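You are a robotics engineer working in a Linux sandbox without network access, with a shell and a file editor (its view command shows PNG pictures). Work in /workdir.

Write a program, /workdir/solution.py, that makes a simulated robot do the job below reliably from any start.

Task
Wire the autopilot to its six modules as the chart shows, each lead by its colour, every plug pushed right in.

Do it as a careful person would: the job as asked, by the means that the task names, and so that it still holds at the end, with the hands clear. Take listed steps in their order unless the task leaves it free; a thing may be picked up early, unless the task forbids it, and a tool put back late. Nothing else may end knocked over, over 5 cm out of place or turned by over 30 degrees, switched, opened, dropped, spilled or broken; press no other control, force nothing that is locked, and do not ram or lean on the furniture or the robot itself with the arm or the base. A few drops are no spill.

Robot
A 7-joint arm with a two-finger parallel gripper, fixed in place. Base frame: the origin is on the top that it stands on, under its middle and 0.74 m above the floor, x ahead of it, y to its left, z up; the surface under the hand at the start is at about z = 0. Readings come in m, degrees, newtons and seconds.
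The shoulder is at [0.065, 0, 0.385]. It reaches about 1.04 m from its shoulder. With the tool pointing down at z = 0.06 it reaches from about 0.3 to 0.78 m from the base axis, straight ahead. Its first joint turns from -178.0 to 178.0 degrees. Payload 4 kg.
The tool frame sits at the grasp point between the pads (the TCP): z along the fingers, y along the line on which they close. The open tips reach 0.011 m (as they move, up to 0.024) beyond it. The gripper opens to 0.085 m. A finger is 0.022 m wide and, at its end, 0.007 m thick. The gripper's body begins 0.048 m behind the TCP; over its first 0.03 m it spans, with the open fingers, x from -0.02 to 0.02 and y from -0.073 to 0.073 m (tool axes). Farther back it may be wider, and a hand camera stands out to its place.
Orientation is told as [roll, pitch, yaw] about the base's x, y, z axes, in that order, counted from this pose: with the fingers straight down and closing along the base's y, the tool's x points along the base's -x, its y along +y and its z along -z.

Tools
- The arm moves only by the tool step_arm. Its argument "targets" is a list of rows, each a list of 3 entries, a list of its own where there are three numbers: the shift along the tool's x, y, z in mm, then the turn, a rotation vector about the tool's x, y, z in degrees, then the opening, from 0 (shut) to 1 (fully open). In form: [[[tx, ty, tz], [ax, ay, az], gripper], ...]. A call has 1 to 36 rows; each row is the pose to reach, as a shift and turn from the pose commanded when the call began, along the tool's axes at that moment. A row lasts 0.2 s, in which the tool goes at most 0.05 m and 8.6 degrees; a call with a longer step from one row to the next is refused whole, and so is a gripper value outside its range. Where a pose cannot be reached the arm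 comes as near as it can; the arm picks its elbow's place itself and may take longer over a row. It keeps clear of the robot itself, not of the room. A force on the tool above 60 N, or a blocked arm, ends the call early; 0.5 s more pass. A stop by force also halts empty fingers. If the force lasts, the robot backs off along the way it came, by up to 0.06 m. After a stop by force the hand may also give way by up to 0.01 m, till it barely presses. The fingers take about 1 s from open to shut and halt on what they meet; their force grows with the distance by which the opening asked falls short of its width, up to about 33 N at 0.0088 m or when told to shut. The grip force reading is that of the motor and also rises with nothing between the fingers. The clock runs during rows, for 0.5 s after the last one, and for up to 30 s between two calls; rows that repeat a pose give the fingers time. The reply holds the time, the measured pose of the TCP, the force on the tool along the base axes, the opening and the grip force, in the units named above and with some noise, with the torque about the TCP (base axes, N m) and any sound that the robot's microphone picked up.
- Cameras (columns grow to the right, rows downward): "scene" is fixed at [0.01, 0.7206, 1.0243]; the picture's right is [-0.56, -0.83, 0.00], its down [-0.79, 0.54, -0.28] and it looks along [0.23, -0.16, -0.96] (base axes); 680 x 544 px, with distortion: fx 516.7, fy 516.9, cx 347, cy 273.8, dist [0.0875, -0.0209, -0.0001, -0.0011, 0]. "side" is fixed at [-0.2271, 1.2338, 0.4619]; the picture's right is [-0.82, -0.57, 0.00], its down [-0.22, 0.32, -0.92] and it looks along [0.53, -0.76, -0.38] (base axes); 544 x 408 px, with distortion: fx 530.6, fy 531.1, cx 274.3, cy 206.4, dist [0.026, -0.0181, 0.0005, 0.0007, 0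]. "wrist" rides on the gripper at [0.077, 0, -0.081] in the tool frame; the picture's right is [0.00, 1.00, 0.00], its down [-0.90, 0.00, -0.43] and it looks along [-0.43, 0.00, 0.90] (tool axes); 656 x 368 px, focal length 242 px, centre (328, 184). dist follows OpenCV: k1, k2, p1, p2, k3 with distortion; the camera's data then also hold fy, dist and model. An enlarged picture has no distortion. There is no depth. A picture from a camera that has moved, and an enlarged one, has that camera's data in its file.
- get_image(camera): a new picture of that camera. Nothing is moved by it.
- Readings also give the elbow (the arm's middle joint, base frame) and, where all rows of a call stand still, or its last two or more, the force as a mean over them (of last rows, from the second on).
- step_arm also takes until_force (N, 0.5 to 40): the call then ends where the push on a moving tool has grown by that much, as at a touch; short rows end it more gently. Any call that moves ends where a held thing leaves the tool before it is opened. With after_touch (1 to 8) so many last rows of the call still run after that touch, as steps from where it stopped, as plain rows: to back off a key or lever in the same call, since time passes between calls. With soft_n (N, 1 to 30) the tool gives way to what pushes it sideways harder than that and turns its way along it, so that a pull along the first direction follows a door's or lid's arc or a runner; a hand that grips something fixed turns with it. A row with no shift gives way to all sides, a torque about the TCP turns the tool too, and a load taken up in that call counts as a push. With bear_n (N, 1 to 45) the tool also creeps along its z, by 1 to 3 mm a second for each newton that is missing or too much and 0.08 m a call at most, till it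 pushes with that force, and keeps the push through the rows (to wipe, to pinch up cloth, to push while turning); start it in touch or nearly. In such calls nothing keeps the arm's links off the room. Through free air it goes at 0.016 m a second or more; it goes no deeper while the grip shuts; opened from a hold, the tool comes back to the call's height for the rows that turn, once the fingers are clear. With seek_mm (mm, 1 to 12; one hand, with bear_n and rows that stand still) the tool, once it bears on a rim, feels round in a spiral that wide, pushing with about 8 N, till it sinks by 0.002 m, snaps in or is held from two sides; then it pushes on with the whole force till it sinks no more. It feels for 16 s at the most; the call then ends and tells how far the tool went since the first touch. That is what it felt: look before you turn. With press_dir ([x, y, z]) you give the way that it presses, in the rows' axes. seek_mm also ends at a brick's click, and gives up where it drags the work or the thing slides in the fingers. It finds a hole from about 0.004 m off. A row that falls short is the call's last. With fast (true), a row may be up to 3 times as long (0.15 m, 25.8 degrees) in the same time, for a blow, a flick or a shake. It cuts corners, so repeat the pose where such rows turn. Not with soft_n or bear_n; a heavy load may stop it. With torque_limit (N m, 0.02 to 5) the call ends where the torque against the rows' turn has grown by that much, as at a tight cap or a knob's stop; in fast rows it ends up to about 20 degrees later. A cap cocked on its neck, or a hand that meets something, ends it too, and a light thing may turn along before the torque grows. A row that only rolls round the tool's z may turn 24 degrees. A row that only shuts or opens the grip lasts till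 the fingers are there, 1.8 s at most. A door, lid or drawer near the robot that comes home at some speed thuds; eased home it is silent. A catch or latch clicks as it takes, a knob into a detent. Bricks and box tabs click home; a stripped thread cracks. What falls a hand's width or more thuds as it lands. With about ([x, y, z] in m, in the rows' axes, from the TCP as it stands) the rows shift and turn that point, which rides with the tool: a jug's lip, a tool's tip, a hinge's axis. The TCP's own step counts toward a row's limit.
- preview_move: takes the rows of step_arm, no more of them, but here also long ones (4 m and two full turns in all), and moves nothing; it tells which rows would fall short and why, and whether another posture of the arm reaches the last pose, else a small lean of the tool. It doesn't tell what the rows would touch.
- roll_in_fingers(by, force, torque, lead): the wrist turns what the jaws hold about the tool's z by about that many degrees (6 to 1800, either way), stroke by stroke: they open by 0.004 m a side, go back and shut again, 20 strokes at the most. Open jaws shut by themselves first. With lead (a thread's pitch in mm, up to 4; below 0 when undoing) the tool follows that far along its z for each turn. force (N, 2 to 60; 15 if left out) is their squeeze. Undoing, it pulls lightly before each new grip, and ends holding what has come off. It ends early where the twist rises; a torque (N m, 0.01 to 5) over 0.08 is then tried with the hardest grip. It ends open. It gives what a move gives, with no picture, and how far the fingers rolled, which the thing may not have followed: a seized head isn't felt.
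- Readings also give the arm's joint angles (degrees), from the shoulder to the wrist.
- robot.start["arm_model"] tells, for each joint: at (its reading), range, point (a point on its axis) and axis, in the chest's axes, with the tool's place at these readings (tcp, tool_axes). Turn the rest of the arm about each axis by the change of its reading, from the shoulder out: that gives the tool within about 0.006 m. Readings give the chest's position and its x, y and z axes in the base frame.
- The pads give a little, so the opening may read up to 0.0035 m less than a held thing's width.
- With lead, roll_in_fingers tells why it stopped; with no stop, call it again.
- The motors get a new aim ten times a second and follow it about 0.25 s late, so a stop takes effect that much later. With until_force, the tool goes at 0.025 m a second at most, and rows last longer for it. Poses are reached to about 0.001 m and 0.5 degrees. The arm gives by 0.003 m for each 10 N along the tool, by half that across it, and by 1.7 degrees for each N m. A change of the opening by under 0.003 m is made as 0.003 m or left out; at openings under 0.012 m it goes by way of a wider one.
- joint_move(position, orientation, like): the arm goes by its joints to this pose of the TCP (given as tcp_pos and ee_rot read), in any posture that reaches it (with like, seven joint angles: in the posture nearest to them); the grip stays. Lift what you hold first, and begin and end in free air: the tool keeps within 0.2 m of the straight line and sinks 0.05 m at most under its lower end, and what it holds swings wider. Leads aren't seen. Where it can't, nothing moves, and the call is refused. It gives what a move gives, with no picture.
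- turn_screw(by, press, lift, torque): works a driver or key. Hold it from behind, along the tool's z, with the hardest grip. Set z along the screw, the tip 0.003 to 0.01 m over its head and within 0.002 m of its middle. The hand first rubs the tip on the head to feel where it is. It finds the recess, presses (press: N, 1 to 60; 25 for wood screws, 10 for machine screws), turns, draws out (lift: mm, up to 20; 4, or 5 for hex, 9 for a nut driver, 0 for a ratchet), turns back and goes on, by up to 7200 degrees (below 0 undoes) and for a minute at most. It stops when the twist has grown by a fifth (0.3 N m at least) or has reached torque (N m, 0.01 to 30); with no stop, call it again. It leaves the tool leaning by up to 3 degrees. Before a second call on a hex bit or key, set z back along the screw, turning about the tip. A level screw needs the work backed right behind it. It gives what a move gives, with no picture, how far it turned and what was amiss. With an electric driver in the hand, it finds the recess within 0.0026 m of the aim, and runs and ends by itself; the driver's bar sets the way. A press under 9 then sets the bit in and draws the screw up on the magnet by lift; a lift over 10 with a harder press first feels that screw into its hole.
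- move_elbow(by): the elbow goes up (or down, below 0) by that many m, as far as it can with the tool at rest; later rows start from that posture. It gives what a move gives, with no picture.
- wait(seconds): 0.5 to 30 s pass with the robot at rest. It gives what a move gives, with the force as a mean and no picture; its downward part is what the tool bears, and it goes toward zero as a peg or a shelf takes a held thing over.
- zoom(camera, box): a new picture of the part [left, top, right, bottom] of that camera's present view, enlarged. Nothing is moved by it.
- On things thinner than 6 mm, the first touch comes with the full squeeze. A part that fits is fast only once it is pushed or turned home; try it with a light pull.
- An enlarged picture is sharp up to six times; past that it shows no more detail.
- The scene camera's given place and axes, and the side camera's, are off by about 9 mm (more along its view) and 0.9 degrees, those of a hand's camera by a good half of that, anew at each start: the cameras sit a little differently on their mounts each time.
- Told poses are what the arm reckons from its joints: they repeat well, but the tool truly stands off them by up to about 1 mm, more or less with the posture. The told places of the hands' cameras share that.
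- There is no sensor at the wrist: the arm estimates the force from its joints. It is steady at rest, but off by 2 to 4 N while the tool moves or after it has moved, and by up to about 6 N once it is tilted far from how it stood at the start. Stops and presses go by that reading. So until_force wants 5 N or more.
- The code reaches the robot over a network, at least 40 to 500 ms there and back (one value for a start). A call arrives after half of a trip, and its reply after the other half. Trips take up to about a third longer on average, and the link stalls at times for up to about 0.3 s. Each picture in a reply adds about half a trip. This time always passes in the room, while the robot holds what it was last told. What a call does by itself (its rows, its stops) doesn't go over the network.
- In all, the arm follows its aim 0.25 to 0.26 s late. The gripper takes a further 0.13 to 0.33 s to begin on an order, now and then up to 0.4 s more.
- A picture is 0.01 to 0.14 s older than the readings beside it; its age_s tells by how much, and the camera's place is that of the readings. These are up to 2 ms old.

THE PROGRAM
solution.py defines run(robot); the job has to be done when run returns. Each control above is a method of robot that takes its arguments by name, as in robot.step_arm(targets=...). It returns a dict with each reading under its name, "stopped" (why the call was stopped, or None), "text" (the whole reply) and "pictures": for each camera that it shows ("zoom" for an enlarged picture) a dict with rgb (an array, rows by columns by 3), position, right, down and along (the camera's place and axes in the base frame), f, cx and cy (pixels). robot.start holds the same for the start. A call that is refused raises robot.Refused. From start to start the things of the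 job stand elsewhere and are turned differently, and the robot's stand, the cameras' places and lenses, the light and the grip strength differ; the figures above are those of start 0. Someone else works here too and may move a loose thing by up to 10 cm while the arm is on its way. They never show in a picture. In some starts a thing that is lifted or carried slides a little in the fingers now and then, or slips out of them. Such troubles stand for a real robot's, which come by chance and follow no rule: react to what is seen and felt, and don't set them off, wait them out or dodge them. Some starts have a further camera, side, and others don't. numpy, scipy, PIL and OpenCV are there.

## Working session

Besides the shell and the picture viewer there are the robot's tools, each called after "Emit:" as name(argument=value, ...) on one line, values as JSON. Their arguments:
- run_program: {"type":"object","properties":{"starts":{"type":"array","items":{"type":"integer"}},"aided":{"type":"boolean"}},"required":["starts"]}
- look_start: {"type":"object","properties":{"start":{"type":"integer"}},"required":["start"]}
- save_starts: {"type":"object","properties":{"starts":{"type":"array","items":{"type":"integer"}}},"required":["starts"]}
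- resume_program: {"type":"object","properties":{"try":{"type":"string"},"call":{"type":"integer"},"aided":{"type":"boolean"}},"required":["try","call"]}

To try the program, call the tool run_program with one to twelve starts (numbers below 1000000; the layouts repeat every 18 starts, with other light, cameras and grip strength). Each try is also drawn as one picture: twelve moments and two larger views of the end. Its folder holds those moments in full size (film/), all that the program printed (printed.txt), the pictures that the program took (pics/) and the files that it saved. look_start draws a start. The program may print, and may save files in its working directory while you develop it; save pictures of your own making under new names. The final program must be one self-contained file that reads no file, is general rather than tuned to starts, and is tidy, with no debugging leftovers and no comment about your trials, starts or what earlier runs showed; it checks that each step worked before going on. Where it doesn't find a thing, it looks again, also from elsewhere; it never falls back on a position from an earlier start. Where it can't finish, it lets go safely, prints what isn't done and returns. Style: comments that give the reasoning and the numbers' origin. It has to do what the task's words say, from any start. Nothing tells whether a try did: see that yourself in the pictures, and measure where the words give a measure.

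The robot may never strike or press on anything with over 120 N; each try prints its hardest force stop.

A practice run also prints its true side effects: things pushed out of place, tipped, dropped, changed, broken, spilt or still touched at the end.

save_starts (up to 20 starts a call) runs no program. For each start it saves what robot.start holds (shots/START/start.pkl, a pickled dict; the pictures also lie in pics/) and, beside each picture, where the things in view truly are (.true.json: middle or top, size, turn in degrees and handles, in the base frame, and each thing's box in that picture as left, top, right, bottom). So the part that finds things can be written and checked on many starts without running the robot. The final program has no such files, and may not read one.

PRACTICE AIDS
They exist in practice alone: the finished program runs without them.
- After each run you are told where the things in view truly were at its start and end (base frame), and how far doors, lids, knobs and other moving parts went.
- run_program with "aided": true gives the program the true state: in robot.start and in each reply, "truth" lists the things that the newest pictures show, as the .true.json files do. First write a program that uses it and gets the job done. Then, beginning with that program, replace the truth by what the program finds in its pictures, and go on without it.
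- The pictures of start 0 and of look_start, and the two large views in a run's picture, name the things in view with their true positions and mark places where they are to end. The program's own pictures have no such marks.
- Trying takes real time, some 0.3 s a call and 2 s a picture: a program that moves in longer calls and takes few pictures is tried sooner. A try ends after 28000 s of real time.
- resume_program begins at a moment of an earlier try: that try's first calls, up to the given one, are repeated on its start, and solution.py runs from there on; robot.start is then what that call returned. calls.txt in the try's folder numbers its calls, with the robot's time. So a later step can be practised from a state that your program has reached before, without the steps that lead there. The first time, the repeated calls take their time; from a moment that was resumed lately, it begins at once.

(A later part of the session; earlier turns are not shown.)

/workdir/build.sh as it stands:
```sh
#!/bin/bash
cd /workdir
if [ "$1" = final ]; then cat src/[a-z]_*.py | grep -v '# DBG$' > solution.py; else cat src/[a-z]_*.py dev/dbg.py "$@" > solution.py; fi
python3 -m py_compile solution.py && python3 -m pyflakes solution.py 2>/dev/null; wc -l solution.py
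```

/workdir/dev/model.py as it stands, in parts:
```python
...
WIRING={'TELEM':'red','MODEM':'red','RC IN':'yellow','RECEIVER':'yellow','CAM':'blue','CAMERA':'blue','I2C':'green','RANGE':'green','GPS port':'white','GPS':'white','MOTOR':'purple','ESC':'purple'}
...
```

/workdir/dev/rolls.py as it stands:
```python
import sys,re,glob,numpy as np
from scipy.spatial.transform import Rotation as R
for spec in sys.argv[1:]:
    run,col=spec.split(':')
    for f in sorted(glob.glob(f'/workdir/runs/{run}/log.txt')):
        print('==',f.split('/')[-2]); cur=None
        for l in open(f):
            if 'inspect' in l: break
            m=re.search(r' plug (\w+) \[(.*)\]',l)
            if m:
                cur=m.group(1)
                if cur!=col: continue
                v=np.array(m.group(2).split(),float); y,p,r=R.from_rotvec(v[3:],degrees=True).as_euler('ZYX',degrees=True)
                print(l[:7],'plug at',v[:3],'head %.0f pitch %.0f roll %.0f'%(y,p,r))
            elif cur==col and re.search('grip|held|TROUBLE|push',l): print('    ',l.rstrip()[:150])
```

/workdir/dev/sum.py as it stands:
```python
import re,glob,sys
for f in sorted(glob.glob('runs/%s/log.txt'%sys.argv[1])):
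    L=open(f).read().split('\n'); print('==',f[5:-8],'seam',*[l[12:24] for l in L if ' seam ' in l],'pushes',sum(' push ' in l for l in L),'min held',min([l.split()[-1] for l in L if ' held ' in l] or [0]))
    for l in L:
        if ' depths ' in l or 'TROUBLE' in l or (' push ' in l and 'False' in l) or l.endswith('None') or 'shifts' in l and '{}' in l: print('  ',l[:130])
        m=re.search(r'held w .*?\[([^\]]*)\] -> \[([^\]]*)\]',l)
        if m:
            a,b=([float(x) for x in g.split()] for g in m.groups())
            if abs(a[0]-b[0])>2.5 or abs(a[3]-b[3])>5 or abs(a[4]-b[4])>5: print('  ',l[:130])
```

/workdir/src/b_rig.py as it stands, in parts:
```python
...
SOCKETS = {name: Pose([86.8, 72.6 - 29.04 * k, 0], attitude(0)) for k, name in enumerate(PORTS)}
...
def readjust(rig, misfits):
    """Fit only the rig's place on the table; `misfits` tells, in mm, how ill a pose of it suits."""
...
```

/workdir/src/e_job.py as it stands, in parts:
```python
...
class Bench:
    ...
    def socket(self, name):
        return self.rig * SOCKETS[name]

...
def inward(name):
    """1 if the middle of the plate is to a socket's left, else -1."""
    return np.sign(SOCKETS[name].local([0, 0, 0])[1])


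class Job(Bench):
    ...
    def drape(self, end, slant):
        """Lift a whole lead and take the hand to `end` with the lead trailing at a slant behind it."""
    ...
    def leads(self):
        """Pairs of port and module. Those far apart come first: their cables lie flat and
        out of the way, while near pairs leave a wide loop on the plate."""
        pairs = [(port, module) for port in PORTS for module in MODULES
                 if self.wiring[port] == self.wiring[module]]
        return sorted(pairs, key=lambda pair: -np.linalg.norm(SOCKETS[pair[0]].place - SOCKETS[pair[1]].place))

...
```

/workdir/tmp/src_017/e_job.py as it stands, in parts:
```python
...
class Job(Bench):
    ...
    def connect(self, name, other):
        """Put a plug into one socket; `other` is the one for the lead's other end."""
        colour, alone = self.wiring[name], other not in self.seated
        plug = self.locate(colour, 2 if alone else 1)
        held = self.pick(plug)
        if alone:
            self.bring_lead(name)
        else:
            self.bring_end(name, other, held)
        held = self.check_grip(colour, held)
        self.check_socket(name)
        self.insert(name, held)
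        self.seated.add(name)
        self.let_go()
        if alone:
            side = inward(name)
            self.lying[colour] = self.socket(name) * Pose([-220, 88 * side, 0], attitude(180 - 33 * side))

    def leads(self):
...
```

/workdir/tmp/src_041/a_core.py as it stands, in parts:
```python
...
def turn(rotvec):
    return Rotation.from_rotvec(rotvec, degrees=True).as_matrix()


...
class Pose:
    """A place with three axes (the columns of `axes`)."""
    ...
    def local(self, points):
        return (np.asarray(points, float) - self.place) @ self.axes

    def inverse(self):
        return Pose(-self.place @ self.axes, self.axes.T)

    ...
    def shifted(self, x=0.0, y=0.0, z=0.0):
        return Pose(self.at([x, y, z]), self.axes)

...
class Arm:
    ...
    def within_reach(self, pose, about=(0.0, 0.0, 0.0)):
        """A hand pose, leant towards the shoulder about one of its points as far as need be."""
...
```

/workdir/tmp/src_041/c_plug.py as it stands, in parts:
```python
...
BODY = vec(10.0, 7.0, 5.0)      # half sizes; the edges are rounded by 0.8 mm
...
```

```bash
cd /workdir; python3 dev/sum.py '043_*'; grep -E "REPLUG|push|coarse|^ *[0-9.]+ \[" runs/043_start143/log.txt | cut -c1-150; grep -i "pop" runs/043_start143/moves.txt | cut -c1-150
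```

```text
== 043_start143 seam pushes 17 min held 0.39
    851.2 depths [0.27, 0.59, 0.57, -0.16, 0.46, 0.06, 1.34, 1.07, 0.24, 0.53, 0.24, 0.89] 12
   1109.2 held w 14.00 [  5.2   0.  -23.3  -0.   -0.2   0. ] -> [  7.2   0.  -23.3  -0.   -6.2   0. ] 0.59
   1124.6 push GPS port seek -4.50 False [6.9 0.5 1.8 0.3 0.5 0.7] [-8.9  1.   0.3] 14.00
   1128.8 push GPS port rock -2.50 False [ 7.2  0.8  1.8  0.1 -1.9 -0.1] [-5.8  0.7  1.6] 14.00
   1263.6 push RANGE seek -4.50 False [ 4.8  0.5 -0.2 -2.5 -3.2 -0.7] [-5.4 -3.8 -4.7] 14.00
   1317.6 push CAMERA seek -4.50 False [ 4.5 -0.   3.2 -0.5 -2.6  0.4] [-4.9 11.7 -6.9] 14.00
   1321.8 push CAMERA rock -2.50 False [ 4.8 -0.3  3.3 -0.1 -2.7 -0.1] [-3.1 12.3 -6.2] 14.00
   1415.1 depths [0.42, 0.25, 0.33, 0.12, 0.08, 0.49, 0.13, 1.08, -0.07, 0.01, 0.37, 0.57] 12
 749.0 coarse [297.6 500.8  30.    0.    0.   -2.1] 0.65
 751.1 [] [299.6 499.8  30.5   0.    0.   -0.1] [-0.2 -3.4  4.5 -0.5 -0.2 -0.3]
 753.7 [] [299.6 499.8  30.5   0.    0.   -0.1] [-0.2 -3.4  4.5 -0.5 -0.2 -0.3]
 756.7 [] [299.6 499.8  30.5   0.    0.   -0.1] [-0.2 -3.4  4.5 -0.5 -0.2 -0.3]
 759.5 [] [299.6 499.8  30.5   0.    0.   -0.1] [-0.2 -3.4  4.5 -0.5 -0.2 -0.3]
 763.4 [] [299.6 499.8  30.5   0.    0.   -0.1] [-0.2 -3.4  4.5 -0.5 -0.2 -0.3]
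 851.2 REPLUG TELEM
 880.7 push TELEM seek -4.50 True [ 8.5  0.6 -0.7 -0.9 -0.6  0.2] [-8.8 -0.1  2.6] 14.00
 883.9 REPLUG MOTOR
 913.4 push MOTOR seek -4.50 True [ 8.6  0.3 -0.8  0.2 -0.4  0.2] [-8.   0.4  0.6] 14.00
 916.5 REPLUG GPS
 955.4 push GPS seek -4.50 True [ 7.7  0.5 -0.1  1.1  0.6 -1.4] [-9.1  0.8  0.7] 14.00
 958.5 REPLUG RECEIVER
 993.4 push RECEIVER seek -4.50 True [ 7.6  0.4  0.1 -0.2 -0.8  0.1] [-9.6 -0.1 -0. ] 14.00
 996.7 REPLUG CAM
1027.5 push CAM seek -4.50 True [ 8.3  0.5 -1.  -0.6 -0.6 -0.2] [-9.1  0.  -0.2] 14.00
1031.1 REPLUG I2C
1057.8 push I2C seek -4.50 True [ 9.1  0.9 -1.   0.  -0.7  0.4] [-8.  -0.7 -0.2] 14.00
1060.9 REPLUG RC IN
1087.8 push RC IN seek -4.50 True [ 7.3  0.4  0.8 -1.   0.2 -0.2] [-9.3 -0.8  1.1] 14.00
1090.9 REPLUG GPS port
1124.6 push GPS port seek -4.50 False [6.9 0.5 1.8 0.3 0.5 0.7] [-8.9  1.   0.3] 14.00
1128.8 push GPS port rock -2.50 False [ 7.2  0.8  1.8  0.1 -1.9 -0.1] [-5.8  0.7  1.6] 14.00
1132.9 push GPS port rock -5.50 True [11.3  0.8  2.   0.  -5.6  0.2] [-5.3  0.5 -1.3] 14.00
1136.4 REPLUG MODEM
1176.3 push MODEM seek -4.50 True [ 7.6  0.4 -0.3  1.1  0.6 -1.5] [-9.4  0.7 -0.3] 14.00
1180.0 REPLUG ESC
1213.2 push ESC seek -4.50 True [ 7.7  0.8  0.5  0.3 -0.9  0.1] [-8.1 -0.7 -1.2] 14.00
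1216.8 REPLUG RANGE
1263.6 push RANGE seek -4.50 False [ 4.8  0.5 -0.2 -2.5 -3.2 -0.7] [-5.4 -3.8 -4.7] 14.00
1267.8 push RANGE rock -2.50 True [ 8.3  1.  -0.1 -0.3 -2.9  0.1] [-1.5 -3.6 -5.7] 14.00
1271.3 REPLUG CAMERA
1317.6 push CAMERA seek -4.50 False [ 4.5 -0.   3.2 -0.5 -2.6  0.4] [-4.9 11.7 -6.9] 14.00
1321.8 push CAMERA rock -2.50 False [ 4.8 -0.3  3.3 -0.1 -2.7 -0.1] [-3.1 12.3 -6.2] 14.00
1325.9 push CAMERA rock -5.50 True [ 8.  -1.   3.4 -0.  -5.4 -0.1] [-4.9 10.9 -5.8] 14.00
 868.8  2.1s  6 rows miss [ 0.5 -0.4 -0.5] at [362.4 572.7  52.2] h -0.4 t 0.3 F [-0.1  0.3  0.3] w 14.0 q [ 73  70  27  58 -30  58 134] pop 
 899.7  2.3s  7 rows miss [ 0.6 -0.8 -0.5] at [361.6 426.8  52.4] h -0.2 t 0.3 F [ 1.4  0.3 -0.4] w 14.0 q [ 68  57  22  91 -30  38 149] pop 
 938.2  2.2s  7 rows miss [-0.3  0.   0.2] at [345.6 591.5  52.4] h 89.9 t 0.1 F [ 0.4  1.4 -0.4] w 14.0 q [  86   81   67   55  -69   76 -125] pop 
 979.5  2.3s  7 rows miss [0.3 0.1 0.1] at [346.  409.3  53.7] h -90.3 t 0.4 F [-0.4 -0.7 -0.7] w 14.0 q [ 75  58  33  96 -45  41  71] pop 
1013.0  2.3s  7 rows miss [ 0.1  0.  -0.2] at [361.1 515.1  52.3] h -0.4 t 0.1 F [-0.2  0.4  0.3] w 14.0 q [ 67  62  14  73 -18  47 132] pop 
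1045.5  2.3s  7 rows miss [-0.3 -0.6 -0.3] at [360.6 485.3  52.5] h -0.2 t 0.2 F [ 0.7  0.9 -2. ] w 14.0 q [ 65  60  12  80 -16  42 134] pop 
1075.3  2.1s  6 rows miss [0.3 0.3 0.1] at [361.9 544.1  54.5] h -0.3 t 0.4 F [ 0.7  1.4 -0.2] w 14.0 q [ 67  65  12  65 -14  51 127] pop 
1105.8  2.6s  9 rows miss [-0.3 -0.2 -0.4] at [361.  457.   54.3] h -0.2 t 0.3 F [ 1.7  0.  -0.4] w 14.0 q [ 62  57   9  85 -12  38 133] pop 
1158.4  2.3s  7 rows miss [-0.2  0.3  0.1] at [291.2 591.8  52.9] h 89.8 t 0.2 F [-0.5  1.5 -1.3] w 14.0 q [  91   76   58   63  -62   69 -128] pop 
1199.4  2.3s  7 rows miss [0.2 0.1 0.2] at [292.  409.5  52.5] h -90.3 t 0.3 F [-0.3 -1.7 -0.6] w 14.0 q [ 72  53  18 102 -29  30  54] pop 
1236.6  2.3s  7 rows miss [-0.4  0.3 -0.2] at [236.3 593.1  52.4] h 90.1 t 0.3 F [ 1.   1.8 -1.2] w 14.0 q [  97   75   58   68  -62   67 -129] pop 
1290.9  2.3s  7 rows miss [-0.7 -0.5 -0.2] at [235.8 408.2  53.2] h -90.3 t 0.1 F [-0.5 -0.8  0. ] w 14.0 q [ 73  50  10 108 -20  24  41] pop 
```

```bash
cd /workdir && ./build.sh final && awk 'length>110{print FILENAME":"FNR": "length": "$0}' src/*.py | grep -v 'DBG$'; sed -n '/^# The plug in the hand/,/^    def home/p;/def skew/,/def let_go/p' src/e_job.py; sed -n '/def draw_back/,$p' src/e_job.py | grep -v 'DBG$'
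```

```text
1396 solution.py
src/b_rig.py:42: 116: RIG_LOOKS = [(0, [("red", 45, -139, 12), ("green", -10, -139, 12), ("blue", -10, 139, 12), ("teal", -65, 139, 12)]),
src/e_job.py:425: 116:         return self.arm.within_reach(self.socket(name) * Pose(nose, turn([0, pitch, 0])) * tip.inverse(), tip.place)
src/e_job.py:445: 113:         self.drape(self.socket(name).shifted(-7 - self.held.place[0], 24 * inward(name), 80), -20 * inward(name))
src/e_job.py:590: 111:         return sorted(pairs, key=lambda pair: -np.linalg.norm(SOCKETS[pair[0]].place - SOCKETS[pair[1]].place))
src/e_job.py:610: 111:                 (rig * SOCKETS[name]).shifted(-BODY[0]).local(plug.place)[:2] for name, plug in plugs.items()])
# The plug in the hand's frame. The tips stay 1.3 mm above its underside, and the
# fingers' front edge 4 mm behind the body's, clear of the socket.
GRIP = Pose([5.0, 0.0, -20.3], np.eye(3))
PINCH = Pose([22.0, 0.0, -20.0], np.eye(3))   # the same when held by the cable behind its cone
PUSH = 16.0             # newtons: the latch takes about 11, and the plate slides from about 25
LOW = 45.0              # a height at which a held plug clears the modules
IN_SIGHT = [-34, 0, 22]  # with the nose here, the camera sees its socket just beyond it
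SQUARE = 14.2           # a plug that reads wider sits rolled between the pads
SKEW = 12.0             # leaning more against a plug, the higher finger catches too little of its side
SURE = 0.35             # in an enlargement a plug's likeness is up to 0.7, bare plate's up to 0.3


class Later(Exception):
    """This lead is better left till the others are done."""


def inward(name):
    """1 if the middle of the plate is to a socket's left, else -1."""
    return np.sign(SOCKETS[name].local([0, 0, 0])[1])


class Job(Bench):
    def __init__(self, robot):
        super().__init__(robot)
        self.wiring = {}      # socket -> the colour that belongs in it
        self.seated = set()   # sockets whose plug is home
        self.lying = {}       # colour -> where a loose plug of it was left
        self.missed = []      # places at which a plug could not be gripped
        self.held = None      # the pose of the plug in the hand
        self.patient = True   # whether leads beyond reach are left for later

    def home(self, name):
    def skew(self, plug):
        """By how much the hand has to lean against a plug to reach it."""
        return (plug.inverse() * self.gripping(plug)).tilt

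    def pick(self, plug):
        """Grip a plug by its sides."""
        width, held = self.close_on(plug, self.gripping(plug), OPEN, 2 * BODY[1])
        # Held askew by a leaning hand, the 14 mm body reads up to 2 mm wider.
        if not 12.0 < width < 16.5:
            raise Trouble("the fingers did not close on the plug's sides")
        roll, pitch, _ = held.rotvec
        self.held, self.missed = Pose(held.place, turn([roll * (width > SQUARE), pitch, 0])), []

    def pinch(self, plug):
        """Grip a plug by its cable. That works at any roll, but kinks the cable: a last resort."""
        cable = Pose(plug.at([-PINCH.place[0], 0, 0]), attitude(plug.heading))
        hand = self.arm.within_reach(cable.raised(-PINCH.place[2] - 1.0), [0, 0, PINCH.place[2]])
        width, held = self.close_on(plug, hand, 14.0, 0.0)
        # The pads sink round the cable, which then reads 1.1 to 2.4 mm.
        if not 0.6 < width < 7.0:
            raise Trouble("the fingers did not close on the cable")
        self.held, self.missed = Pose(PINCH.place, held.axes), []

    def tip_over(self, plug):
        """Topple a plug that lies on its side, with a finger that rises as it sweeps across."""
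        hand = plug.upright.raised(underside(plug) + BODY[1] + TIP - plug.place[2])
        side = -1 if plug.axes[:, 2] @ hand.axes[:, 1] > 0 else 1
        self.missed.append(plug.place)
        self.arm.go(hand.raised(40), hand.raised(15), opening=OPEN, pace=25.0)
        if self.arm.move(hand, pace=4.0, until_force=8):
            self.arm.move(hand.shifted(0, 19 * side, 6), pace=3.0, until_force=8)

    def rake_in(self, plug):
        """Draw a plug nearer with the shut fingers, till the hand need lean only a little."""
        out = attitude(bearing(plug.place - self.arm.shoulder))[:, 0]
        # Over 60 mm at a stroke, the cable would pull the plug off the fingers' face.
        for way in range(20, 61, 5):
            if self.skew(Pose(plug.place - way * out, plug.axes)) < SKEW - 4.0:
                break
        # The tips touch the plug 15 mm from its middle, and are set down 12 mm farther out.
        start, end = (Pose(plug.at([-8, 0, 0]) + off * out + (TIP - BODY[2]) * UP, attitude(plug.heading))
                      for off in (27.0, 15.0 - way))
        start, end = (self.grounded(self.arm.within_reach(hand, [0, 0, -TIP]), 0.0, underside(plug) + 1.0)
                      for hand in (start, end))
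        self.missed.append(plug.place)
        self.arm.go(start.shifted(z=50), start.shifted(z=20), opening=0.0, pace=25.0)
        if self.arm.move(start, pace=4.0, until_force=8):
            self.arm.move(end, pace=5.0, until_force=12)

    def way_to_take(self, plug):
        """The best way of dealing with a loose plug that has not just failed."""
        on_plate = self.on_plate(plug.place)
        if plug.tilt > (28.0 if on_plate else 40.0):
            # Following the plug, the gripper's knuckles would come down on the modules.
            has_room = not on_plate and self.arm.reaches(plug.upright.raised(TIP))
            ways = [self.tip_over, self.pinch] if has_room else [self.pinch]
        elif self.skew(plug) > SKEW:
            # Leaning by over 23 degrees, the higher finger passes over a cable too.
            ways = [self.rake_in, self.pinch] if self.skew(plug) < 23.0 else [self.rake_in]
        else:
            ways = [self.pick, self.pinch]
        return ways[self.misses(plug) % len(ways)]

    def let_go(self):
    def draw_back(self, name):
        """Take the held plug out of a socket; even the latch lets go at about 8 N."""
        _, y, z = nose = self.nose(name)
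        self.arm.move(self.aimed(name, nose, -1.0), self.aimed(name, [-4, y, z]), pace=2.0, until_force=20)
        # It rises at once: farther back the fingers would hook a neighbour's cable.
        if self.nose(name)[0] > -1.0 or not self.arm.move(self.aimed(name, [-5, 0, IN_SIGHT[2]]),
                                                          pace=4.0, until_force=10):
            raise Trouble("the plug is stuck in " + name)
        self.arm.go(self.aimed(name, IN_SIGHT), pace=18.0)

    def insert(self, name, trust_rig):
        # In feeling for the hole the hand gives way and tips nose down by some 4 degrees,
        # which would wedge the plug, so it starts that much up.
        for pitch in (-4.5, -7.0, -2.0):
            self.check_grip()
            if not self.check_socket(name) and not trust_rig:
                raise Trouble("the socket is not to be seen")
            if self.push(name, pitch):
                return
            self.draw_back(name)
        raise Trouble("the plug does not click into " + name)

    def connect(self, name, other, trust_rig):
        """Put a plug into one socket; `other` is the one for the lead's other end."""
        colour, alone = self.wiring[name], other not in self.seated
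        plug = self.locate(colour, 2 if alone else 1)
        if self.begun(other, plug):
            name = other
        if self.begun(name, plug):
            self.pick(plug)
            self.draw_back(name)
        else:
            take = self.way_to_take(plug)
            if take == self.rake_in and alone and self.patient:
                raise Later
            take(plug)
            if take != self.pick:
                if self.held is None:
                    self.lying[colour] = plug.upright
                elif alone:
                    self.lay_out(name)
                raise Trouble("the plug lies awkwardly, so it is laid afresh first")
            if alone:
                self.bring_lead(name)
            else:
                self.bring_end(name, other)
        self.insert(name, trust_rig)
        self.seated.add(name)
        self.let_go()
        if alone:
            self.lying[colour] = self.parking(colour)

    def wire(self, name, other):
        for attempt in range(8):
            if name in self.seated:
                break
            try:
                # After a mishap the rig has just been found again, so a hidden socket is no bar.
                self.connect(name, other, trust_rig=attempt > 0)
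            except Later:
                break
            except (Trouble, self.robot.Refused) as trouble:
                print("%s: %s" % (name, trouble))
                self.put_down(self.wiring[name], other not in self.seated)
                self.find_rig()
        return name in self.seated

    def leads(self):
        """Pairs of port and module. Those far apart come first: their cables lie flat and
        out of the way, while near pairs leave a wide loop on the plate."""
        pairs = [(port, module) for port in PORTS for module in MODULES
                 if self.wiring[port] == self.wiring[module]]
        return sorted(pairs, key=lambda pair: -np.linalg.norm(SOCKETS[pair[0]].place - SOCKETS[pair[1]].place))

    def inspect(self):
        """Measure each plug again, as a snagged cable may have drawn it out."""
        plugs = {}
        # Round the plate: along the left modules, the ports and the right modules.
        for name in sorted(self.seated, key=lambda name: -bearing(SOCKETS[name].place)):
            home = self.home(name)
            plug = self.measure(self.wiring[name], home)
            if plug is not None:
                plugs[name] = plug
                continue
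            # It is either hidden by cables or gone; then its socket shows empty.
            self.travel(self.above(home.place, home.heading, 80.0))
            if find_socket(self.eye.zoom(home.place, 110), self.socket(name), 7.0) is not None:
                self.seated.remove(name)
        if plugs:
            # What they have in common is the plate's creep.
            self.rig = readjust(self.rig, lambda rig: [
                (rig * SOCKETS[name]).shifted(-BODY[0]).local(plug.place)[:2] for name, plug in plugs.items()])
        for name, plug in plugs.items():
            # The measurements scatter by 0.5 mm.
            if self.home(name).local(plug.place)[0] < -1.3:
                self.seated.remove(name)
                self.lying[self.wiring[name]] = plug

    def wire_leads(self):
        for port, module in self.leads():
            if self.wire(port, module):
                self.wire(module, port)

    def wire_all(self):
        self.wire_leads()
        # The leads that lay before those out of reach are now out of the rake's way.
        self.patient = False
        for _ in range(3):
            self.wire_leads()
            self.inspect()
            if len(self.seated) == len(SOCKETS):
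                break
        self.travel(self.over_rig(10, 0, 200.0))


def run(robot):
    job = Job(robot)
    try:
        job.find_rig()
        job.wiring = job.read_wiring()
        job.wire_all()
    except (Trouble, robot.Refused) as trouble:
        print("Giving up:", trouble)
        job.let_go()
    missing = [name for name in SOCKETS if name not in job.seated]
    print("Not plugged in: " + ", ".join(missing) if missing else "All twelve plugs are home.")
```

```bash
cd /workdir && python3 - <<'E'
def edit(p,pairs):
    s=open(p).read()
    for a,b in pairs:
        assert s.count(a)==1,(s.count(a),a)
        s=s.replace(a,b)
    open(p,'w').write(s)
edit('src/b_rig.py',[('''RIG_LOOKS = [(0, [("red", 45, -139, 12), ("green", -10, -139, 12), ("blue", -10, 139, 12), ("teal", -65, 139, 12)]),
''','''RIG_LOOKS = [(0, [("red", 45, -139, 12), ("green", -10, -139, 12),
                  ("blue", -10, 139, 12), ("teal", -65, 139, 12)]),
''')])
edit('src/e_job.py',[
('''        return self.arm.within_reach(self.socket(name) * Pose(nose, turn([0, pitch, 0])) * tip.inverse(), tip.place)
''','''        hand = self.socket(name) * Pose(nose, turn([0, pitch, 0])) * tip.inverse()
        return self.arm.within_reach(hand, tip.place)
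'''),
('''        self.drape(self.socket(name).shifted(-7 - self.held.place[0], 24 * inward(name), 80), -20 * inward(name))
''','''        side = inward(name)
        self.drape(self.socket(name).shifted(-7 - self.held.place[0], 24 * side, 80), -20 * side)
'''),
('''        return sorted(pairs, key=lambda pair: -np.linalg.norm(SOCKETS[pair[0]].place - SOCKETS[pair[1]].place))
''','''        return sorted(pairs, key=lambda ends: -np.linalg.norm(SOCKETS[ends[0]].local(SOCKETS[ends[1]].place)))
'''),
('''            self.rig = readjust(self.rig, lambda rig: [
                (rig * SOCKETS[name]).shifted(-BODY[0]).local(plug.place)[:2] for name, plug in plugs.items()])
''','''            self.rig = readjust(self.rig, lambda rig: [
                (rig * SOCKETS[name]).shifted(-BODY[0]).local(plug.place)[:2]
                for name, plug in plugs.items()])
'''),
('''SKEW = 12.0             # leaning more against a plug, the higher finger catches too little of its side
''','''SKEW = 12.0             # at a greater lean the higher finger catches under half of a plug's side
'''),
])
E
./build.sh; python3 - <<'E'
exec(open('/workdir/dev/off.py').read())
exec(open('/workdir/dev/model.py').read())
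j=Job.__new__(Job); j.wiring=WIRING; print(j.leads())
print(10-21*np.sin(np.radians(12)), 10-21*np.sin(np.radians(14)))
E
```

```text
1456 solution.py
[('CAM', 'CAMERA'), ('I2C', 'RANGE'), ('RC IN', 'RECEIVER'), ('GPS port', 'GPS'), ('TELEM', 'MODEM'), ('MOTOR', 'ESC')]
5.633854492827054 4.919640192406978
```

Emit:
run_program(starts=[162,160,159,149,151,152])

```text
start 162: the program ran to its end; ended at 680 s after 387 calls; force stops 0; side effects: none; picture: runs/044_start162/film.png
truly, at the start (base frame, m): red signal lead middle [0.271, 0.829, 0.011]; red plug middle [0.391, 0.833, 0.014], turned 92.0 degrees; red plug middle [0.152, 0.825, 0.014], turned 92.0 degrees; yellow signal lead middle [0.291, 0.294, 0.011]; yellow plug middle [0.41, 0.299, 0.014], turned 92.0 degrees; yellow plug middle [0.171, 0.29, 0.014], turned 92.0 degrees; blue signal lead middle [0.275, 0.723, 0.011]; blue plug middle [0.395, 0.728, 0.014], turned 92.0 degrees; blue plug middle [0.156, 0.72, 0.014], turned 92.0 degrees; green signal lead middle [0.294, 0.189, 0.011]; green plug middle [0.414, 0.194, 0.014], turned 92.0 degrees; green plug middle [0.175, 0.185, 0.014], turned 92.0 degrees; white signal lead middle [0.292, 0.242, 0.011]; white plug middle [0.412, 0.247, 0.014], turned 92.0 degrees; white plug middle [0.173, 0.238, 0.014], turned 92.0 degrees; purple signal lead middle [0.273, 0.776, 0.011]
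truly, at the end (base frame, m): red signal lead middle [0.288, 0.556, 0.027]; red plug middle [0.27, 0.62, 0.031], turned -180.0 degrees; red plug middle [0.362, 0.585, 0.031], turned -88.0 degrees; yellow signal lead middle [0.304, 0.495, 0.025]; yellow plug middle [0.363, 0.556, 0.031], turned 92.0 degrees; yellow plug middle [0.333, 0.4, 0.031], turned -177.0 degrees; blue signal lead middle [0.262, 0.49, 0.023]; blue plug middle [0.223, 0.396, 0.031], turned 3.0 degrees; blue plug middle [0.364, 0.527, 0.031], turned -88.0 degrees; green signal lead middle [0.264, 0.524, 0.025]; green plug middle [0.365, 0.498, 0.031], turned 93.0 degrees; green plug middle [0.216, 0.619, 0.031], turned 2.0 degrees; white signal lead middle [0.306, 0.522, 0.025]; white plug middle [0.366, 0.469, 0.031], turned 90.0 degrees; white plug middle [0.325, 0.622, 0.031], turned 2.0 degrees; purple signal lead middle [0.285, 0.461, 0.027]
MOTOR: the arm was stopped: stopped in row 7: the held thing left the tool; the commanded pose is now the measured one
TELEM: the plug lies awkwardly, so it is laid afresh first
All twelve plugs are home.

start 160: the program ran to its end; ended at 741 s after 393 calls; force stops 0; side effects: none; picture: runs/044_start160/film.png
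truly, at the start (base frame, m): red signal lead middle [0.3, 0.82, 0.011]; red plug middle [0.419, 0.82, 0.014], turned 90.0 degrees; red plug middle [0.18, 0.82, 0.014], turned 90.0 degrees; yellow signal lead middle [0.3, 0.285, 0.011]; yellow plug middle [0.419, 0.285, 0.014], turned 90.0 degrees; yellow plug middle [0.18, 0.285, 0.014], turned 90.0 degrees; blue signal lead middle [0.3, 0.715, 0.011]; blue plug middle [0.419, 0.715, 0.014], turned 90.0 degrees; blue plug middle [0.18, 0.715, 0.014], turned 90.0 degrees; green signal lead middle [0.3, 0.18, 0.011]; green plug middle [0.419, 0.18, 0.014], turned 90.0 degrees; green plug middle [0.18, 0.18, 0.014], turned 90.0 degrees; white signal lead middle [0.3, 0.233, 0.011]; white plug middle [0.419, 0.233, 0.014], turned 90.0 degrees; white plug middle [0.18, 0.233, 0.014], turned 90.0 degrees; purple signal lead middle [0.3, 0.767, 0.011]
truly, at the end (base frame, m): red signal lead middle [0.302, 0.551, 0.027]; red plug middle [0.291, 0.612, 0.03], turned 180.0 degrees; red plug middle [0.382, 0.573, 0.031], turned -90.0 degrees; yellow signal lead middle [0.32, 0.485, 0.025]; yellow plug middle [0.382, 0.544, 0.031], turned 90.0 degrees; yellow plug middle [0.346, 0.389, 0.031], turned -177.0 degrees; blue signal lead middle [0.278, 0.481, 0.023]; blue plug middle [0.236, 0.389, 0.031], turned 1.0 degrees; blue plug middle [0.381, 0.514, 0.031], turned -89.0 degrees; green signal lead middle [0.281, 0.515, 0.025]; green plug middle [0.381, 0.486, 0.031], turned 90.0 degrees; green plug middle [0.236, 0.612, 0.031], turned 0.0 degrees; white signal lead middle [0.324, 0.512, 0.026]; white plug middle [0.381, 0.457, 0.031], turned 89.0 degrees; white plug middle [0.346, 0.612, 0.031], turned 0.0 degrees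; purple signal lead middle [0.299, 0.452, 0.027]
RANGE: the socket is not to be seen
TELEM: the plug lies awkwardly, so it is laid afresh first
All twelve plugs are home.

start 159: the program ran to its end; ended at 694 s after 323 calls; force stops 0; side effects: none; picture: runs/044_start159/film.png
truly, at the start (base frame, m): red signal lead middle [0.72, 0.414, 0.011]; red plug middle [0.808, 0.333, 0.014], turned 47.0 degrees; red plug middle [0.632, 0.495, 0.014], turned 47.0 degrees; yellow signal lead middle [0.357, 0.021, 0.011]; yellow plug middle [0.445, -0.06, 0.014], turned 47.0 degrees; yellow plug middle [0.269, 0.103, 0.014], turned 47.0 degrees; blue signal lead middle [0.648, 0.337, 0.011]; blue plug middle [0.737, 0.256, 0.014], turned 47.0 degrees; blue plug middle [0.561, 0.418, 0.014], turned 47.0 degrees; green signal lead middle [0.285, -0.056, 0.011]; green plug middle [0.373, -0.137, 0.014], turned 47.0 degrees; green plug middle [0.198, 0.026, 0.014], turned 47.0 degrees; white signal lead middle [0.321, -0.017, 0.011]; white plug middle [0.409, -0.098, 0.014], turned 47.0 degrees; white plug middle [0.234, 0.064, 0.014], turned 47.0 degrees; purple signal lead middle [0.684, 0.375, 0.011]
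truly, at the end (base frame, m): red signal lead middle [0.537, 0.216, 0.028]; red plug middle [0.571, 0.268, 0.031], turned 136.0 degrees; red plug middle [0.611, 0.177, 0.031], turned -132.0 degrees; yellow signal lead middle [0.507, 0.154, 0.025]; yellow plug middle [0.592, 0.156, 0.031], turned 49.0 degrees; yellow plug middle [0.461, 0.067, 0.031], turned 137.0 degrees; blue signal lead middle [0.474, 0.18, 0.023]; blue plug middle [0.38, 0.141, 0.031], turned -43.0 degrees; blue plug middle [0.572, 0.135, 0.031], turned -132.0 degrees; green signal lead middle [0.499, 0.204, 0.025]; green plug middle [0.553, 0.114, 0.031], turned 48.0 degrees; green plug middle [0.531, 0.305, 0.031], turned -44.0 degrees; white signal lead middle [0.528, 0.172, 0.026]; white plug middle [0.533, 0.093, 0.031], turned 45.0 degrees; white plug middle [0.612, 0.23, 0.031], turned -43.0 degrees; purple signal lead middle [0.471, 0.144, 0.026]
All twelve plugs are home.

start 149: the program ran to its end; ended at 608 s after 338 calls; force stops 0; side effects: none; picture: runs/044_start149/film.png
truly, at the start (base frame, m): red signal lead middle [0.3, 0.77, 0.011]; red plug middle [0.419, 0.77, 0.014], turned 90.0 degrees; red plug middle [0.18, 0.77, 0.014], turned 90.0 degrees; yellow signal lead middle [0.3, 0.235, 0.011]; yellow plug middle [0.419, 0.235, 0.014], turned 90.0 degrees; yellow plug middle [0.18, 0.235, 0.014], turned 90.0 degrees; blue signal lead middle [0.3, 0.665, 0.011]; blue plug middle [0.419, 0.665, 0.014], turned 90.0 degrees; blue plug middle [0.18, 0.665, 0.014], turned 90.0 degrees; green signal lead middle [0.3, 0.13, 0.011]; green plug middle [0.419, 0.13, 0.014], turned 90.0 degrees; green plug middle [0.18, 0.13, 0.014], turned 90.0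 degrees; white signal lead middle [0.3, 0.183, 0.011]; white plug middle [0.419, 0.183, 0.014], turned 90.0 degrees; white plug middle [0.18, 0.183, 0.014], turned 90.0 degrees; purple signal lead middle [0.3, 0.717, 0.011]
truly, at the end (base frame, m): red signal lead middle [0.303, 0.5, 0.027]; red plug middle [0.291, 0.562, 0.031], turned 178.0 degrees; red plug middle [0.382, 0.523, 0.031], turned -90.0 degrees; yellow signal lead middle [0.321, 0.435, 0.025]; yellow plug middle [0.382, 0.494, 0.031], turned 91.0 degrees; yellow plug middle [0.347, 0.339, 0.031], turned -180.0 degrees; blue signal lead middle [0.279, 0.432, 0.023]; blue plug middle [0.237, 0.339, 0.031], turned 0.0 degrees; blue plug middle [0.382, 0.465, 0.031], turned -90.0 degrees; green signal lead middle [0.282, 0.466, 0.025]; green plug middle [0.382, 0.436, 0.031], turned 91.0 degrees; green plug middle [0.237, 0.562, 0.031], turned 0.0 degrees; white signal lead middle [0.324, 0.462, 0.026]; white plug middle [0.382, 0.407, 0.031], turned 88.0 degrees; white plug middle [0.347, 0.562, 0.031], turned -1.0 degrees; purple signal lead middle [0.301, 0.403, 0.026]
All twelve plugs are home.

start 151: the program ran to its end; ended at 661 s after 325 calls; force stops 0; side effects: none; picture: runs/044_start151/film.png
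truly, at the start (base frame, m): red signal lead middle [0.291, 0.774, 0.011]; red plug middle [0.41, 0.774, 0.014], turned 90.0 degrees; red plug middle [0.171, 0.775, 0.014], turned 90.0 degrees; yellow signal lead middle [0.288, 0.239, 0.011]; yellow plug middle [0.408, 0.239, 0.014], turned 90.0 degrees; yellow plug middle [0.169, 0.24, 0.014], turned 90.0 degrees; blue signal lead middle [0.29, 0.669, 0.011]; blue plug middle [0.41, 0.669, 0.014], turned 90.0 degrees; blue plug middle [0.171, 0.67, 0.014], turned 90.0 degrees; green signal lead middle [0.288, 0.134, 0.011]; green plug middle [0.407, 0.134, 0.014], turned 90.0 degrees; green plug middle [0.168, 0.135, 0.014], turned 90.0 degrees; white signal lead middle [0.288, 0.187, 0.011]; white plug middle [0.408, 0.187, 0.014], turned 90.0 degrees; white plug middle [0.169, 0.188, 0.014], turned 90.0 degrees; purple signal lead middle [0.29, 0.721, 0.011]
truly, at the end (base frame, m): red signal lead middle [0.291, 0.505, 0.028]; red plug middle [0.281, 0.566, 0.031], turned 179.0 degrees; red plug middle [0.371, 0.526, 0.031], turned -90.0 degrees; yellow signal lead middle [0.31, 0.439, 0.025]; yellow plug middle [0.371, 0.497, 0.031], turned 91.0 degrees; yellow plug middle [0.335, 0.343, 0.031], turned -180.0 degrees; blue signal lead middle [0.268, 0.436, 0.023]; blue plug middle [0.225, 0.343, 0.031], turned 0.0 degrees; blue plug middle [0.371, 0.469, 0.031], turned -89.0 degrees; green signal lead middle [0.271, 0.47, 0.025]; green plug middle [0.371, 0.44, 0.031], turned 90.0 degrees; green plug middle [0.226, 0.566, 0.031], turned 0.0 degrees; white signal lead middle [0.314, 0.465, 0.026]; white plug middle [0.371, 0.411, 0.031], turned 89.0 degrees; white plug middle [0.336, 0.566, 0.031],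 turned 0.0 degrees; purple signal lead middle [0.29, 0.407, 0.027]
All twelve plugs are home.

start 152: the program ran to its end; ended at 599 s after 331 calls; force stops 0; side effects: none; picture: runs/044_start152/film.png
truly, at the start (base frame, m): red signal lead middle [0.305, 0.041, 0.011]; red plug middle [0.389, 0.126, 0.014], turned 135.0 degrees; red plug middle [0.22, -0.043, 0.014], turned 135.0 degrees; yellow signal lead middle [0.683, -0.337, 0.011]; yellow plug middle [0.767, -0.253, 0.014], turned 135.0 degrees; yellow plug middle [0.598, -0.422, 0.014], turned 135.0 degrees; blue signal lead middle [0.379, -0.033, 0.011]; blue plug middle [0.464, 0.052, 0.014], turned 135.0 degrees; blue plug middle [0.294, -0.117, 0.014], turned 135.0 degrees; green signal lead middle [0.757, -0.412, 0.011]; green plug middle [0.842, -0.327, 0.014], turned 135.0 degrees; green plug middle [0.672, -0.496, 0.014], turned 135.0 degrees; white signal lead middle [0.72, -0.374, 0.011]; white plug middle [0.804, -0.29, 0.014], turned 135.0 degrees; white plug middle [0.635, -0.458, 0.014], turned 135.0 degrees; purple signal lead middle [0.342, 0.004, 0.011]
truly, at the end (base frame, m): red signal lead middle [0.495, -0.149, 0.028]; red plug middle [0.538, -0.076, 0.031], turned 135.0 degrees; red plug middle [0.446, -0.112, 0.031], turned 45.0 degrees; yellow signal lead middle [0.556, -0.181, 0.025]; yellow plug middle [0.642, -0.231, 0.031], turned 45.0 degrees; yellow plug middle [0.558, -0.097, 0.031], turned -44.0 degrees; blue signal lead middle [0.529, -0.214, 0.023]; blue plug middle [0.578, -0.117, 0.031], turned 135.0 degrees; blue plug middle [0.564, -0.309, 0.031], turned -134.0 degrees; green signal lead middle [0.507, -0.187, 0.025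]; green plug middle [0.407, -0.151, 0.031], turned -135.0 degrees; green plug middle [0.599, -0.138, 0.031], turned -44.0 degrees; white signal lead middle [0.542, -0.161, 0.025]; white plug middle [0.485, -0.073, 0.031], turned -135.0 degrees; white plug middle [0.619, -0.158, 0.031], turned -48.0 degrees; purple signal lead middle [0.565, -0.218, 0.027]
All twelve plugs are home.
```

```bash
cd /workdir; python3 dev/sum.py '044_*'; python3 dev/rolls.py '044_start162:purple' '044_start160:green' '044_start162:red' '044_start160:red'; grep -B6 -A6 "left the tool" runs/044_start162/moves.txt | cut -c1-210; grep -v likeness runs/044_start160/log.txt | awk '$1>150 && $1<300' | cut -c1-160
```

```text
== 044_start149 seam [-0.3  0. ]  pushes 16 min held 0.37
    386.8 push TELEM seek -4.50 False [ 1.1 -0.8  1.  -2.  -0.8 -0.3] [-7.6  0.5 -0.4] 14.00
    403.6 push TELEM seek -7.00 False [ 2.2  0.3  0.4  0.2 -4.9  0.6] [-7.9  0.4 -1.2] 14.00
    407.1 push TELEM rock -2.50 False [ 3.9  0.6  0.4  0.  -2.2  0.1] [-6.7  0.1  1.5] 14.00
    410.6 push TELEM rock -5.50 False [ 4.1  0.4  0.5 -0.3 -5.4 -0.1] [-6.6 -1.5  2. ] 14.00
    602.5 depths [3.43, -0.21, 1.16, 0.16, 0.38, 0.09, 0.17, 1.00, -0.24, 0.27, 0.12, -0.13] 12
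== 044_start151 seam [0.4 0. ] [- pushes 12 min held 0.44
    655.0 depths [0.70, 0.73, 2.63, 0.26, 0.11, -0.25, 0.36, 0.93, 0.53, 0.25, 0.52, 0.46] 12
== 044_start152 seam [-0.2 -0. ]  pushes 12 min held 0.37
    589.8 depths [0.56, 0.63, 1.48, 0.15, 0.11, 0.07, 0.31, 0.73, 0.83, 0.23, 0.21, 0.41] 12
== 044_start159 seam [-0.3  0. ]  pushes 12 min held 0.40
    688.8 depths [0.21, 0.41, 0.27, -0.25, 0.52, 0.20, -0.12, 0.81, 0.60, 0.22, -0.13, 0.32] 12
== 044_start160 seam [-0.2 -0. ]  pushes 12 min held 0.44
    181.1    shifts RANGE {}
    182.7    shifts RANGE {}
    183.9    shifts RANGE {}
    183.9 TROUBLE RANGE the socket is not to be seen
    480.0 held w 14.00 [  5.    0.  -21.8   9.9  -1.5   0. ] -> [  5.    0.  -21.8   0.9   1.5   0.1] 0.53
    557.4 TROUBLE TELEM the plug lies awkwardly, so it is laid afresh first
    736.1 depths [0.43, 0.69, 0.21, 0.39, 0.65, -0.14, 0.29, 1.43, 0.81, 0.36, 0.82, 0.61] 12
== 044_start162 seam [0.1 0. ] [- pushes 13 min held 0.43
    348.2 push GPS seek -4.50 False [ 3.9  0.4 -0.  -2.1 -3.  -0.5] [-3.8 -1.7 -4.6] 14.10
    402.6 TROUBLE MOTOR the arm was stopped: stopped in row 7: the held thing left the tool; the commanded pose is now the measured o
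    517.1 TROUBLE TELEM the plug lies awkwardly, so it is laid afresh first
    675.6 depths [0.45, 0.18, 0.07, -0.04, 1.01, -0.53, 0.40, 1.37, -0.15, 0.18, -0.04, 0.14] 12
== 044_start162
 394.2  plug at [-117.7  266.9  -17.2] head -180 pitch 0 roll -0
      400.6 grip 14.80 lean 9.26 [  5.    1.1 -21.9   8.8  -1.6  -0.1] [-1.5  1.1  4.3]
      402.6 TROUBLE MOTOR the arm was stopped: stopped in row 7: the held thing left the tool; the commanded pose is now the measured one
 430.4  plug at [-114.1  271.2  -16.7] head -178 pitch 0 roll -0
      437.4 grip 14.80 lean 10.37 [  4.8   0.1 -22.1   9.5  -1.8   0. ] [-1.4  0.1  4. ]
      450.8 held w 14.40 [  4.8   0.  -22.1   9.5  -1.8   0. ] -> [  5.5  -0.  -22.1   5.   -1.8  -0.1] 0.45
      460.9 push MOTOR seek -4.50 True [ 7.5 -0.3 -0.1  0.3 -1.8  0.1] [-10.    1.6   2.3] 14.40
 473.9  plug at [-113.1   47.7  -15.6] head 138 pitch 7 roll -0
      479.9 grip 14.10 lean 6.92 [  4.2   1.1 -24.8   0.3   0.1   0.1] [-1.4  1.9  8.4]
      486.4 held w 14.10 [  4.2   0.  -24.8   0.    0.1   0. ] -> [  4.2  -0.  -24.8   0.    3.1  -0. ] 0.70
      493.8 push ESC seek -4.50 True [ 8.2  0.3  0.6 -0.1  2.1  0.5] [-11.3  -1.5   0.7] 14.10
== 044_start160
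 129.5  plug at [ 116.4 -319.6  -16.8] head 0 pitch 0 roll 0
      136.5 grip 14.00 lean 0.11 [  4.8  -0.2 -21.   -0.    0.1  -0.1] [ 0.4  0.3 -0. ]
      149.0 held w 14.00 [  4.8  -0.  -21.    0.    0.1   0. ] -> [  4.3   0.  -21.    1.5   0.1  -0. ] 0.64
      156.7 push I2C seek -4.50 True [ 7.1  0.3 -0.1 -0.5 -0.5  0. ] [-7.6  0.4  1.5] 14.00
 170.6  plug at [-120.8   90.9  -15.7] head 136 pitch 8 roll -0
      177.6 grip 14.00 lean 7.80 [  4.5  -0.1 -20.8   0.1   0.2   0. ] [0.7 0.9 0.4]
      181.1 held w 14.00 [  4.5  -0.  -20.8   0.    0.2   0. ] -> [  6.8  -0.  -20.8   0.   -2.8   0. ] 0.54
      183.9 TROUBLE RANGE the socket is not to be seen
 224.2  plug at [-132.9   73.9  -16.2] head 147 pitch 7 roll -0
      231.7 grip 14.00 lean 7.03 [  4.9  -0.5 -20.4   0.    0.    0. ] [-0.5  0.7 -0.1]
      235.6 held w 14.00 [  4.9  -0.  -20.4   0.    0.    0. ] -> [  4.9  -0.  -20.4   3.    0.   -0. ] 0.52
      245.3 push RANGE seek -4.50 True [ 7.2  0.4  0.7  0.3 -1.3 -0. ] [-8.4  0.9  2.1] 14.00
 671.5  plug at [-65.3 108.3  -0.3] head 90 pitch 0 roll 1
== 044_start162
 374.4  plug at [-117.5  319.6  -17.1] head 180 pitch -0 roll -1
 509.7  plug at [-117.8  319.1  -16.5] head 180 pitch 0 roll -1
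      517.1 TROUBLE TELEM the plug lies awkwardly, so it is laid afresh first
 544.2  plug at [-114.5  251.1  -17. ] head -172 pitch 0 roll -0
      550.3 grip 14.80 lean 6.63 [  5.3   0.3 -21.1   6.2  -1.8  -0.3] [-2.1  1.2  3. ]
      564.9 held w 14.40 [  5.3   0.  -21.1   6.2  -1.8   0. ] -> [  5.6  -0.  -21.1   6.2   1.2   0.2] 0.54
      577.1 push TELEM seek -4.50 True [ 8.  -0.6 -0.7  1.   2.4 -0.2] [-10.7   2.4   1.9] 14.40
 588.3  plug at [-125.3  -27.1  -15.8] head -142 pitch 7 roll -0
      594.4 grip 14.10 lean 6.94 [  5.3   0.4 -19.9   0.   -0.3  -0. ] [-2.   1.7  0.6]
      600.8 held w 14.10 [  5.3   0.  -19.9   0.   -0.3   0. ] -> [  6.3  -0.  -19.9  -0.   -0.3   0. ] 0.57
      611.7 push MODEM seek -4.50 True [ 7.   0.3  0.1  1.1 -0.5 -1.8] [-5.4  1.6  1.8] 14.10
== 044_start160
 439.3  plug at [-117.1  321.1  -17.2] head 180 pitch 0 roll -1
 549.5  plug at [-117.   320.1  -17.2] head 180 pitch 0 roll -0
      557.4 TROUBLE TELEM the plug lies awkwardly, so it is laid afresh first
 586.5  plug at [-112.2  242.9  -16.8] head -169 pitch 0 roll -0
      593.4 grip 14.30 lean 6.39 [  4.9   0.3 -20.9   5.5  -2.3  -0. ] [1.  1.1 0.5]
      609.2 held w 14.30 [  4.9   0.  -20.9   5.5  -2.3   0. ] -> [  4.7   0.  -20.9   4.    0.7   0.1] 0.63
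      626.7 push TELEM seek -4.50 True [ 6.6  0.1  0.1 -0.7  1.3 -0. ] [-7.9 -0.7 -0.4] 14.30
 638.4  plug at [-135.    -9.1  -15.8] head -147 pitch 8 roll -0
      645.1 grip 14.00 lean 7.68 [  5.4   0.1 -20.1  -0.1   0.1  -0.3] [ 0.4 -0.5  1.3]
      651.6 held w 14.00 [  5.4   0.  -20.1   0.    0.1   0. ] -> [  5.2  -0.  -20.1  -0.    0.1   0. ] 0.66
      665.8 push MODEM seek -4.50 True [ 7.7  0.6 -0.3  0.1 -1.3 -0.5] [-8.1  0.7 -1.3] 14.00
 392.8  1.5s  4 rows miss [ 0.2  0.6 -0.4] at [150.1 718.2  85.2] h -177.7 t 0.2 F [-1.4  0.9  0.2] w 22.0 q [ 88  81  33  22 -34  81 -74]  
 394.2  1.4s  3 rows miss [ 0.8 -0.3  0.3] at [146.2 827.2  85.9] h -178.1 t 20.1 F [-2.   1.5 -0.3] w 22.0 q [ 88  83  32  19 -35  61 -75]  
 396.8  2.6s  5 rows miss [ 0.2 -0.  -0.6] at [161.3 766.2  55.1] h -177.8 t 9.1 F [0.2 1.  0.3] w 22.0 q [ 88  84  35  21 -36  70 -73]  
 398.3  1.5s  5 rows miss [-0.1 -0.3 -0.4] at [161.3 769.   36.6] h -177.8 t 9.2 F [-0.7  2.4  1.1] w 22.0 q [ 87  87  35  18 -36  70 -74]  
 399.1  0.8s  1 rows miss [-0.1  0.9  1.8] at [161.4 770.6  35.8] h -177.8 t 9.2 F [-1.3  1.8  3.3] w 22.0 q [ 87  87  35  16 -36  70 -75]  
 400.6  1.5s  1 rows miss [-0.3 -1.3 -0.8] at [161.1 769.3  35. ] h -177.7 t 9.1 F [-1.5  1.1  4.3] w 14.8 q [ 87  87  35  17 -36  70 -74]  
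 402.6  2.0s 13 rows miss [ -70.5   -3.7 -150.4] at [220.5 770.8 180.2] h -177.9 t 12.8 F [-0.4  2.4  0.3] w 0.0 q [ 83  75  34  20 -34  76 -69]  stopped in row 7: the held thing left the tool; the commanded po
 403.8  1.2s  1 rows miss [0.  0.2 0.3] at [220.5 771.  180.5] h -177.9 t 12.8 F [-0.2  2.7  0.8] w 22.0 q [ 83  75  34  20 -34  76 -70]  
 405.1  1.3s  4 rows miss [ 0.2 -0.2 -0.3] at [219.1 761.  224.1] h -177.9 t 12.9 F [-1.3  1.6 -1.2] w 22.0 q [ 83  70  33  22 -33  78 -69]  
 410.1  5.0s 22 rows miss [ 0.1 -0.2  0.7] at [259.8 531.2 312.9] h -13.7 t 1.0 F [-1.3  2.8  0.4] w 22.0 q [71 38  4 69 -3 72 99]  
 411.2  1.1s  3 rows miss [-0.4 -0.   0.1] at [263.2 509.5 320.7] h 2.0 t 0.2 F [-2.   3.   0.4] w 22.0 q [ 68  36   0  72   0  72 114]  
 412.6  1.4s  3 rows miss [-0.3  0.5 -0.1] at [313.2 511.7 250.5] h 2.1 t 0.2 F [-1.1  2.5  0.9] w 44.8 q [ 64  43   1  72  -1  65 119]  
 415.0  2.4s  5 rows miss [ 0.3 -0.4 -0.2] at [371.6 587.7 105.4] h 2.0 t 0.1 F [-1.   3.1  0.3] w 44.8 q [ 62  66   1  51  -1  63 121]  
 156.7 push I2C seek -4.50 True [ 7.1  0.3 -0.1 -0.5 -0.5  0. ] [-7.6  0.4  1.5] 14.00
 166.9 spot green 130.00 [[0.54, [-121.   91.  -17.   -3.    4.  136.]]]
 170.6 plug green [-120.8   90.9  -15.7   -9.3    3.6  135.5] 7.80
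 177.6 grip 14.00 lean 7.80 [  4.5  -0.1 -20.8   0.1   0.2   0. ] [0.7 0.9 0.4]
 181.1 held w 14.00 [  4.5  -0.  -20.8   0.    0.2   0. ] -> [  6.8  -0.  -20.8   0.   -2.8   0. ] 0.54
 181.1    shifts RANGE {}
 182.7    shifts RANGE {}
 183.9    shifts RANGE {}
 183.9 TROUBLE RANGE the socket is not to be seen
 202.1 coarse [298.6 497.8  30.    0.    0.   -2. ] 0.67
 203.7 [TELEM, RC IN, GPS port, MOTOR] [300.7 499.8  30.8   0.    0.   -0. ] [-4.5 -2.9 11.8 -0.4  0.6 -0.2]
 206.4 [TELEM, RC IN, GPS port, GPS] [300.6 499.8  30.8   0.    0.   -0. ] [-4.5 -2.9 11.8 -0.4  0.6 -0.2]
 208.9 [GPS port, MOTOR, RECEIVER] [300.7 499.8  30.8   0.    0.    0.1] [-4.5 -2.9 11.8 -0.4  0.6 -0.2]
 211.4 [] [300.7 499.8  30.8   0.    0.    0.1] [-4.5 -2.9 11.8 -0.4  0.6 -0.2]
 214.8 [RECEIVER, ESC] [300.7 499.8  30.8   0.    0.    0.1] [-4.5 -2.9 11.8 -0.4  0.6 -0.2]
 219.5 spot green 130.00 [[0.57, [-132.   74.  -17.    2.    0.  147.]]]
 224.2 plug green [-132.9   73.9  -16.2   -9.1    2.2  146.5] 7.03
 231.7 grip 14.00 lean 7.03 [  4.9  -0.5 -20.4   0.    0.    0. ] [-0.5  0.7 -0.1]
 235.6 held w 14.00 [  4.9  -0.  -20.4   0.    0.    0. ] -> [  4.9  -0.  -20.4   3.    0.   -0. ] 0.52
 235.6    shifts RANGE {RANGE:[ 0.3 -0.1]}
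 245.3 push RANGE seek -4.50 True [ 7.2  0.4  0.7  0.3 -1.3 -0. ] [-8.4  0.9  2.1] 14.00
 256.8 spot yellow 480 [[0.46, [-117. -215.  -15.   -6. -126. -125.]], [0.23, [ 114. -216.  -17.   -1.    0.    2.]]]
 256.8 spot yellow 75.00 [[0.69, [-117. -216.  -17.    0.    8.  180.]]]
 256.8 spot yellow 75.00 [[0.68, [ 116. -216.  -18.   -2.    2.   -1.]]]
 264.1 plug yellow [ 115.9 -214.6  -17.1   -0.1   -0.1    0.1] 0.12
 270.6 grip 14.00 lean 0.12 [  5.2   0.5 -19.8   0.1  -0.1   0.1] [ 0.  -1.4 -0.2]
 282.1 held w 14.00 [  5.2   0.  -19.8   0.   -0.1   0. ] -> [  4.2   0.  -19.8   1.5   2.9   0. ] 0.56
 282.1    shifts RC IN {TELEM:[ 0.2 -0.3], RC IN:[ 0.2 -0.3]}
 292.1 push RC IN seek -4.50 True [ 6.6  0.4  0.5  0.4 -1.9  0.3] [-7.2 -0.5  1.6] 14.00
 299.9 spot yellow 130.00 [[0.67, [-133.  -43.  -17.    3.    3. -144.]]]
```

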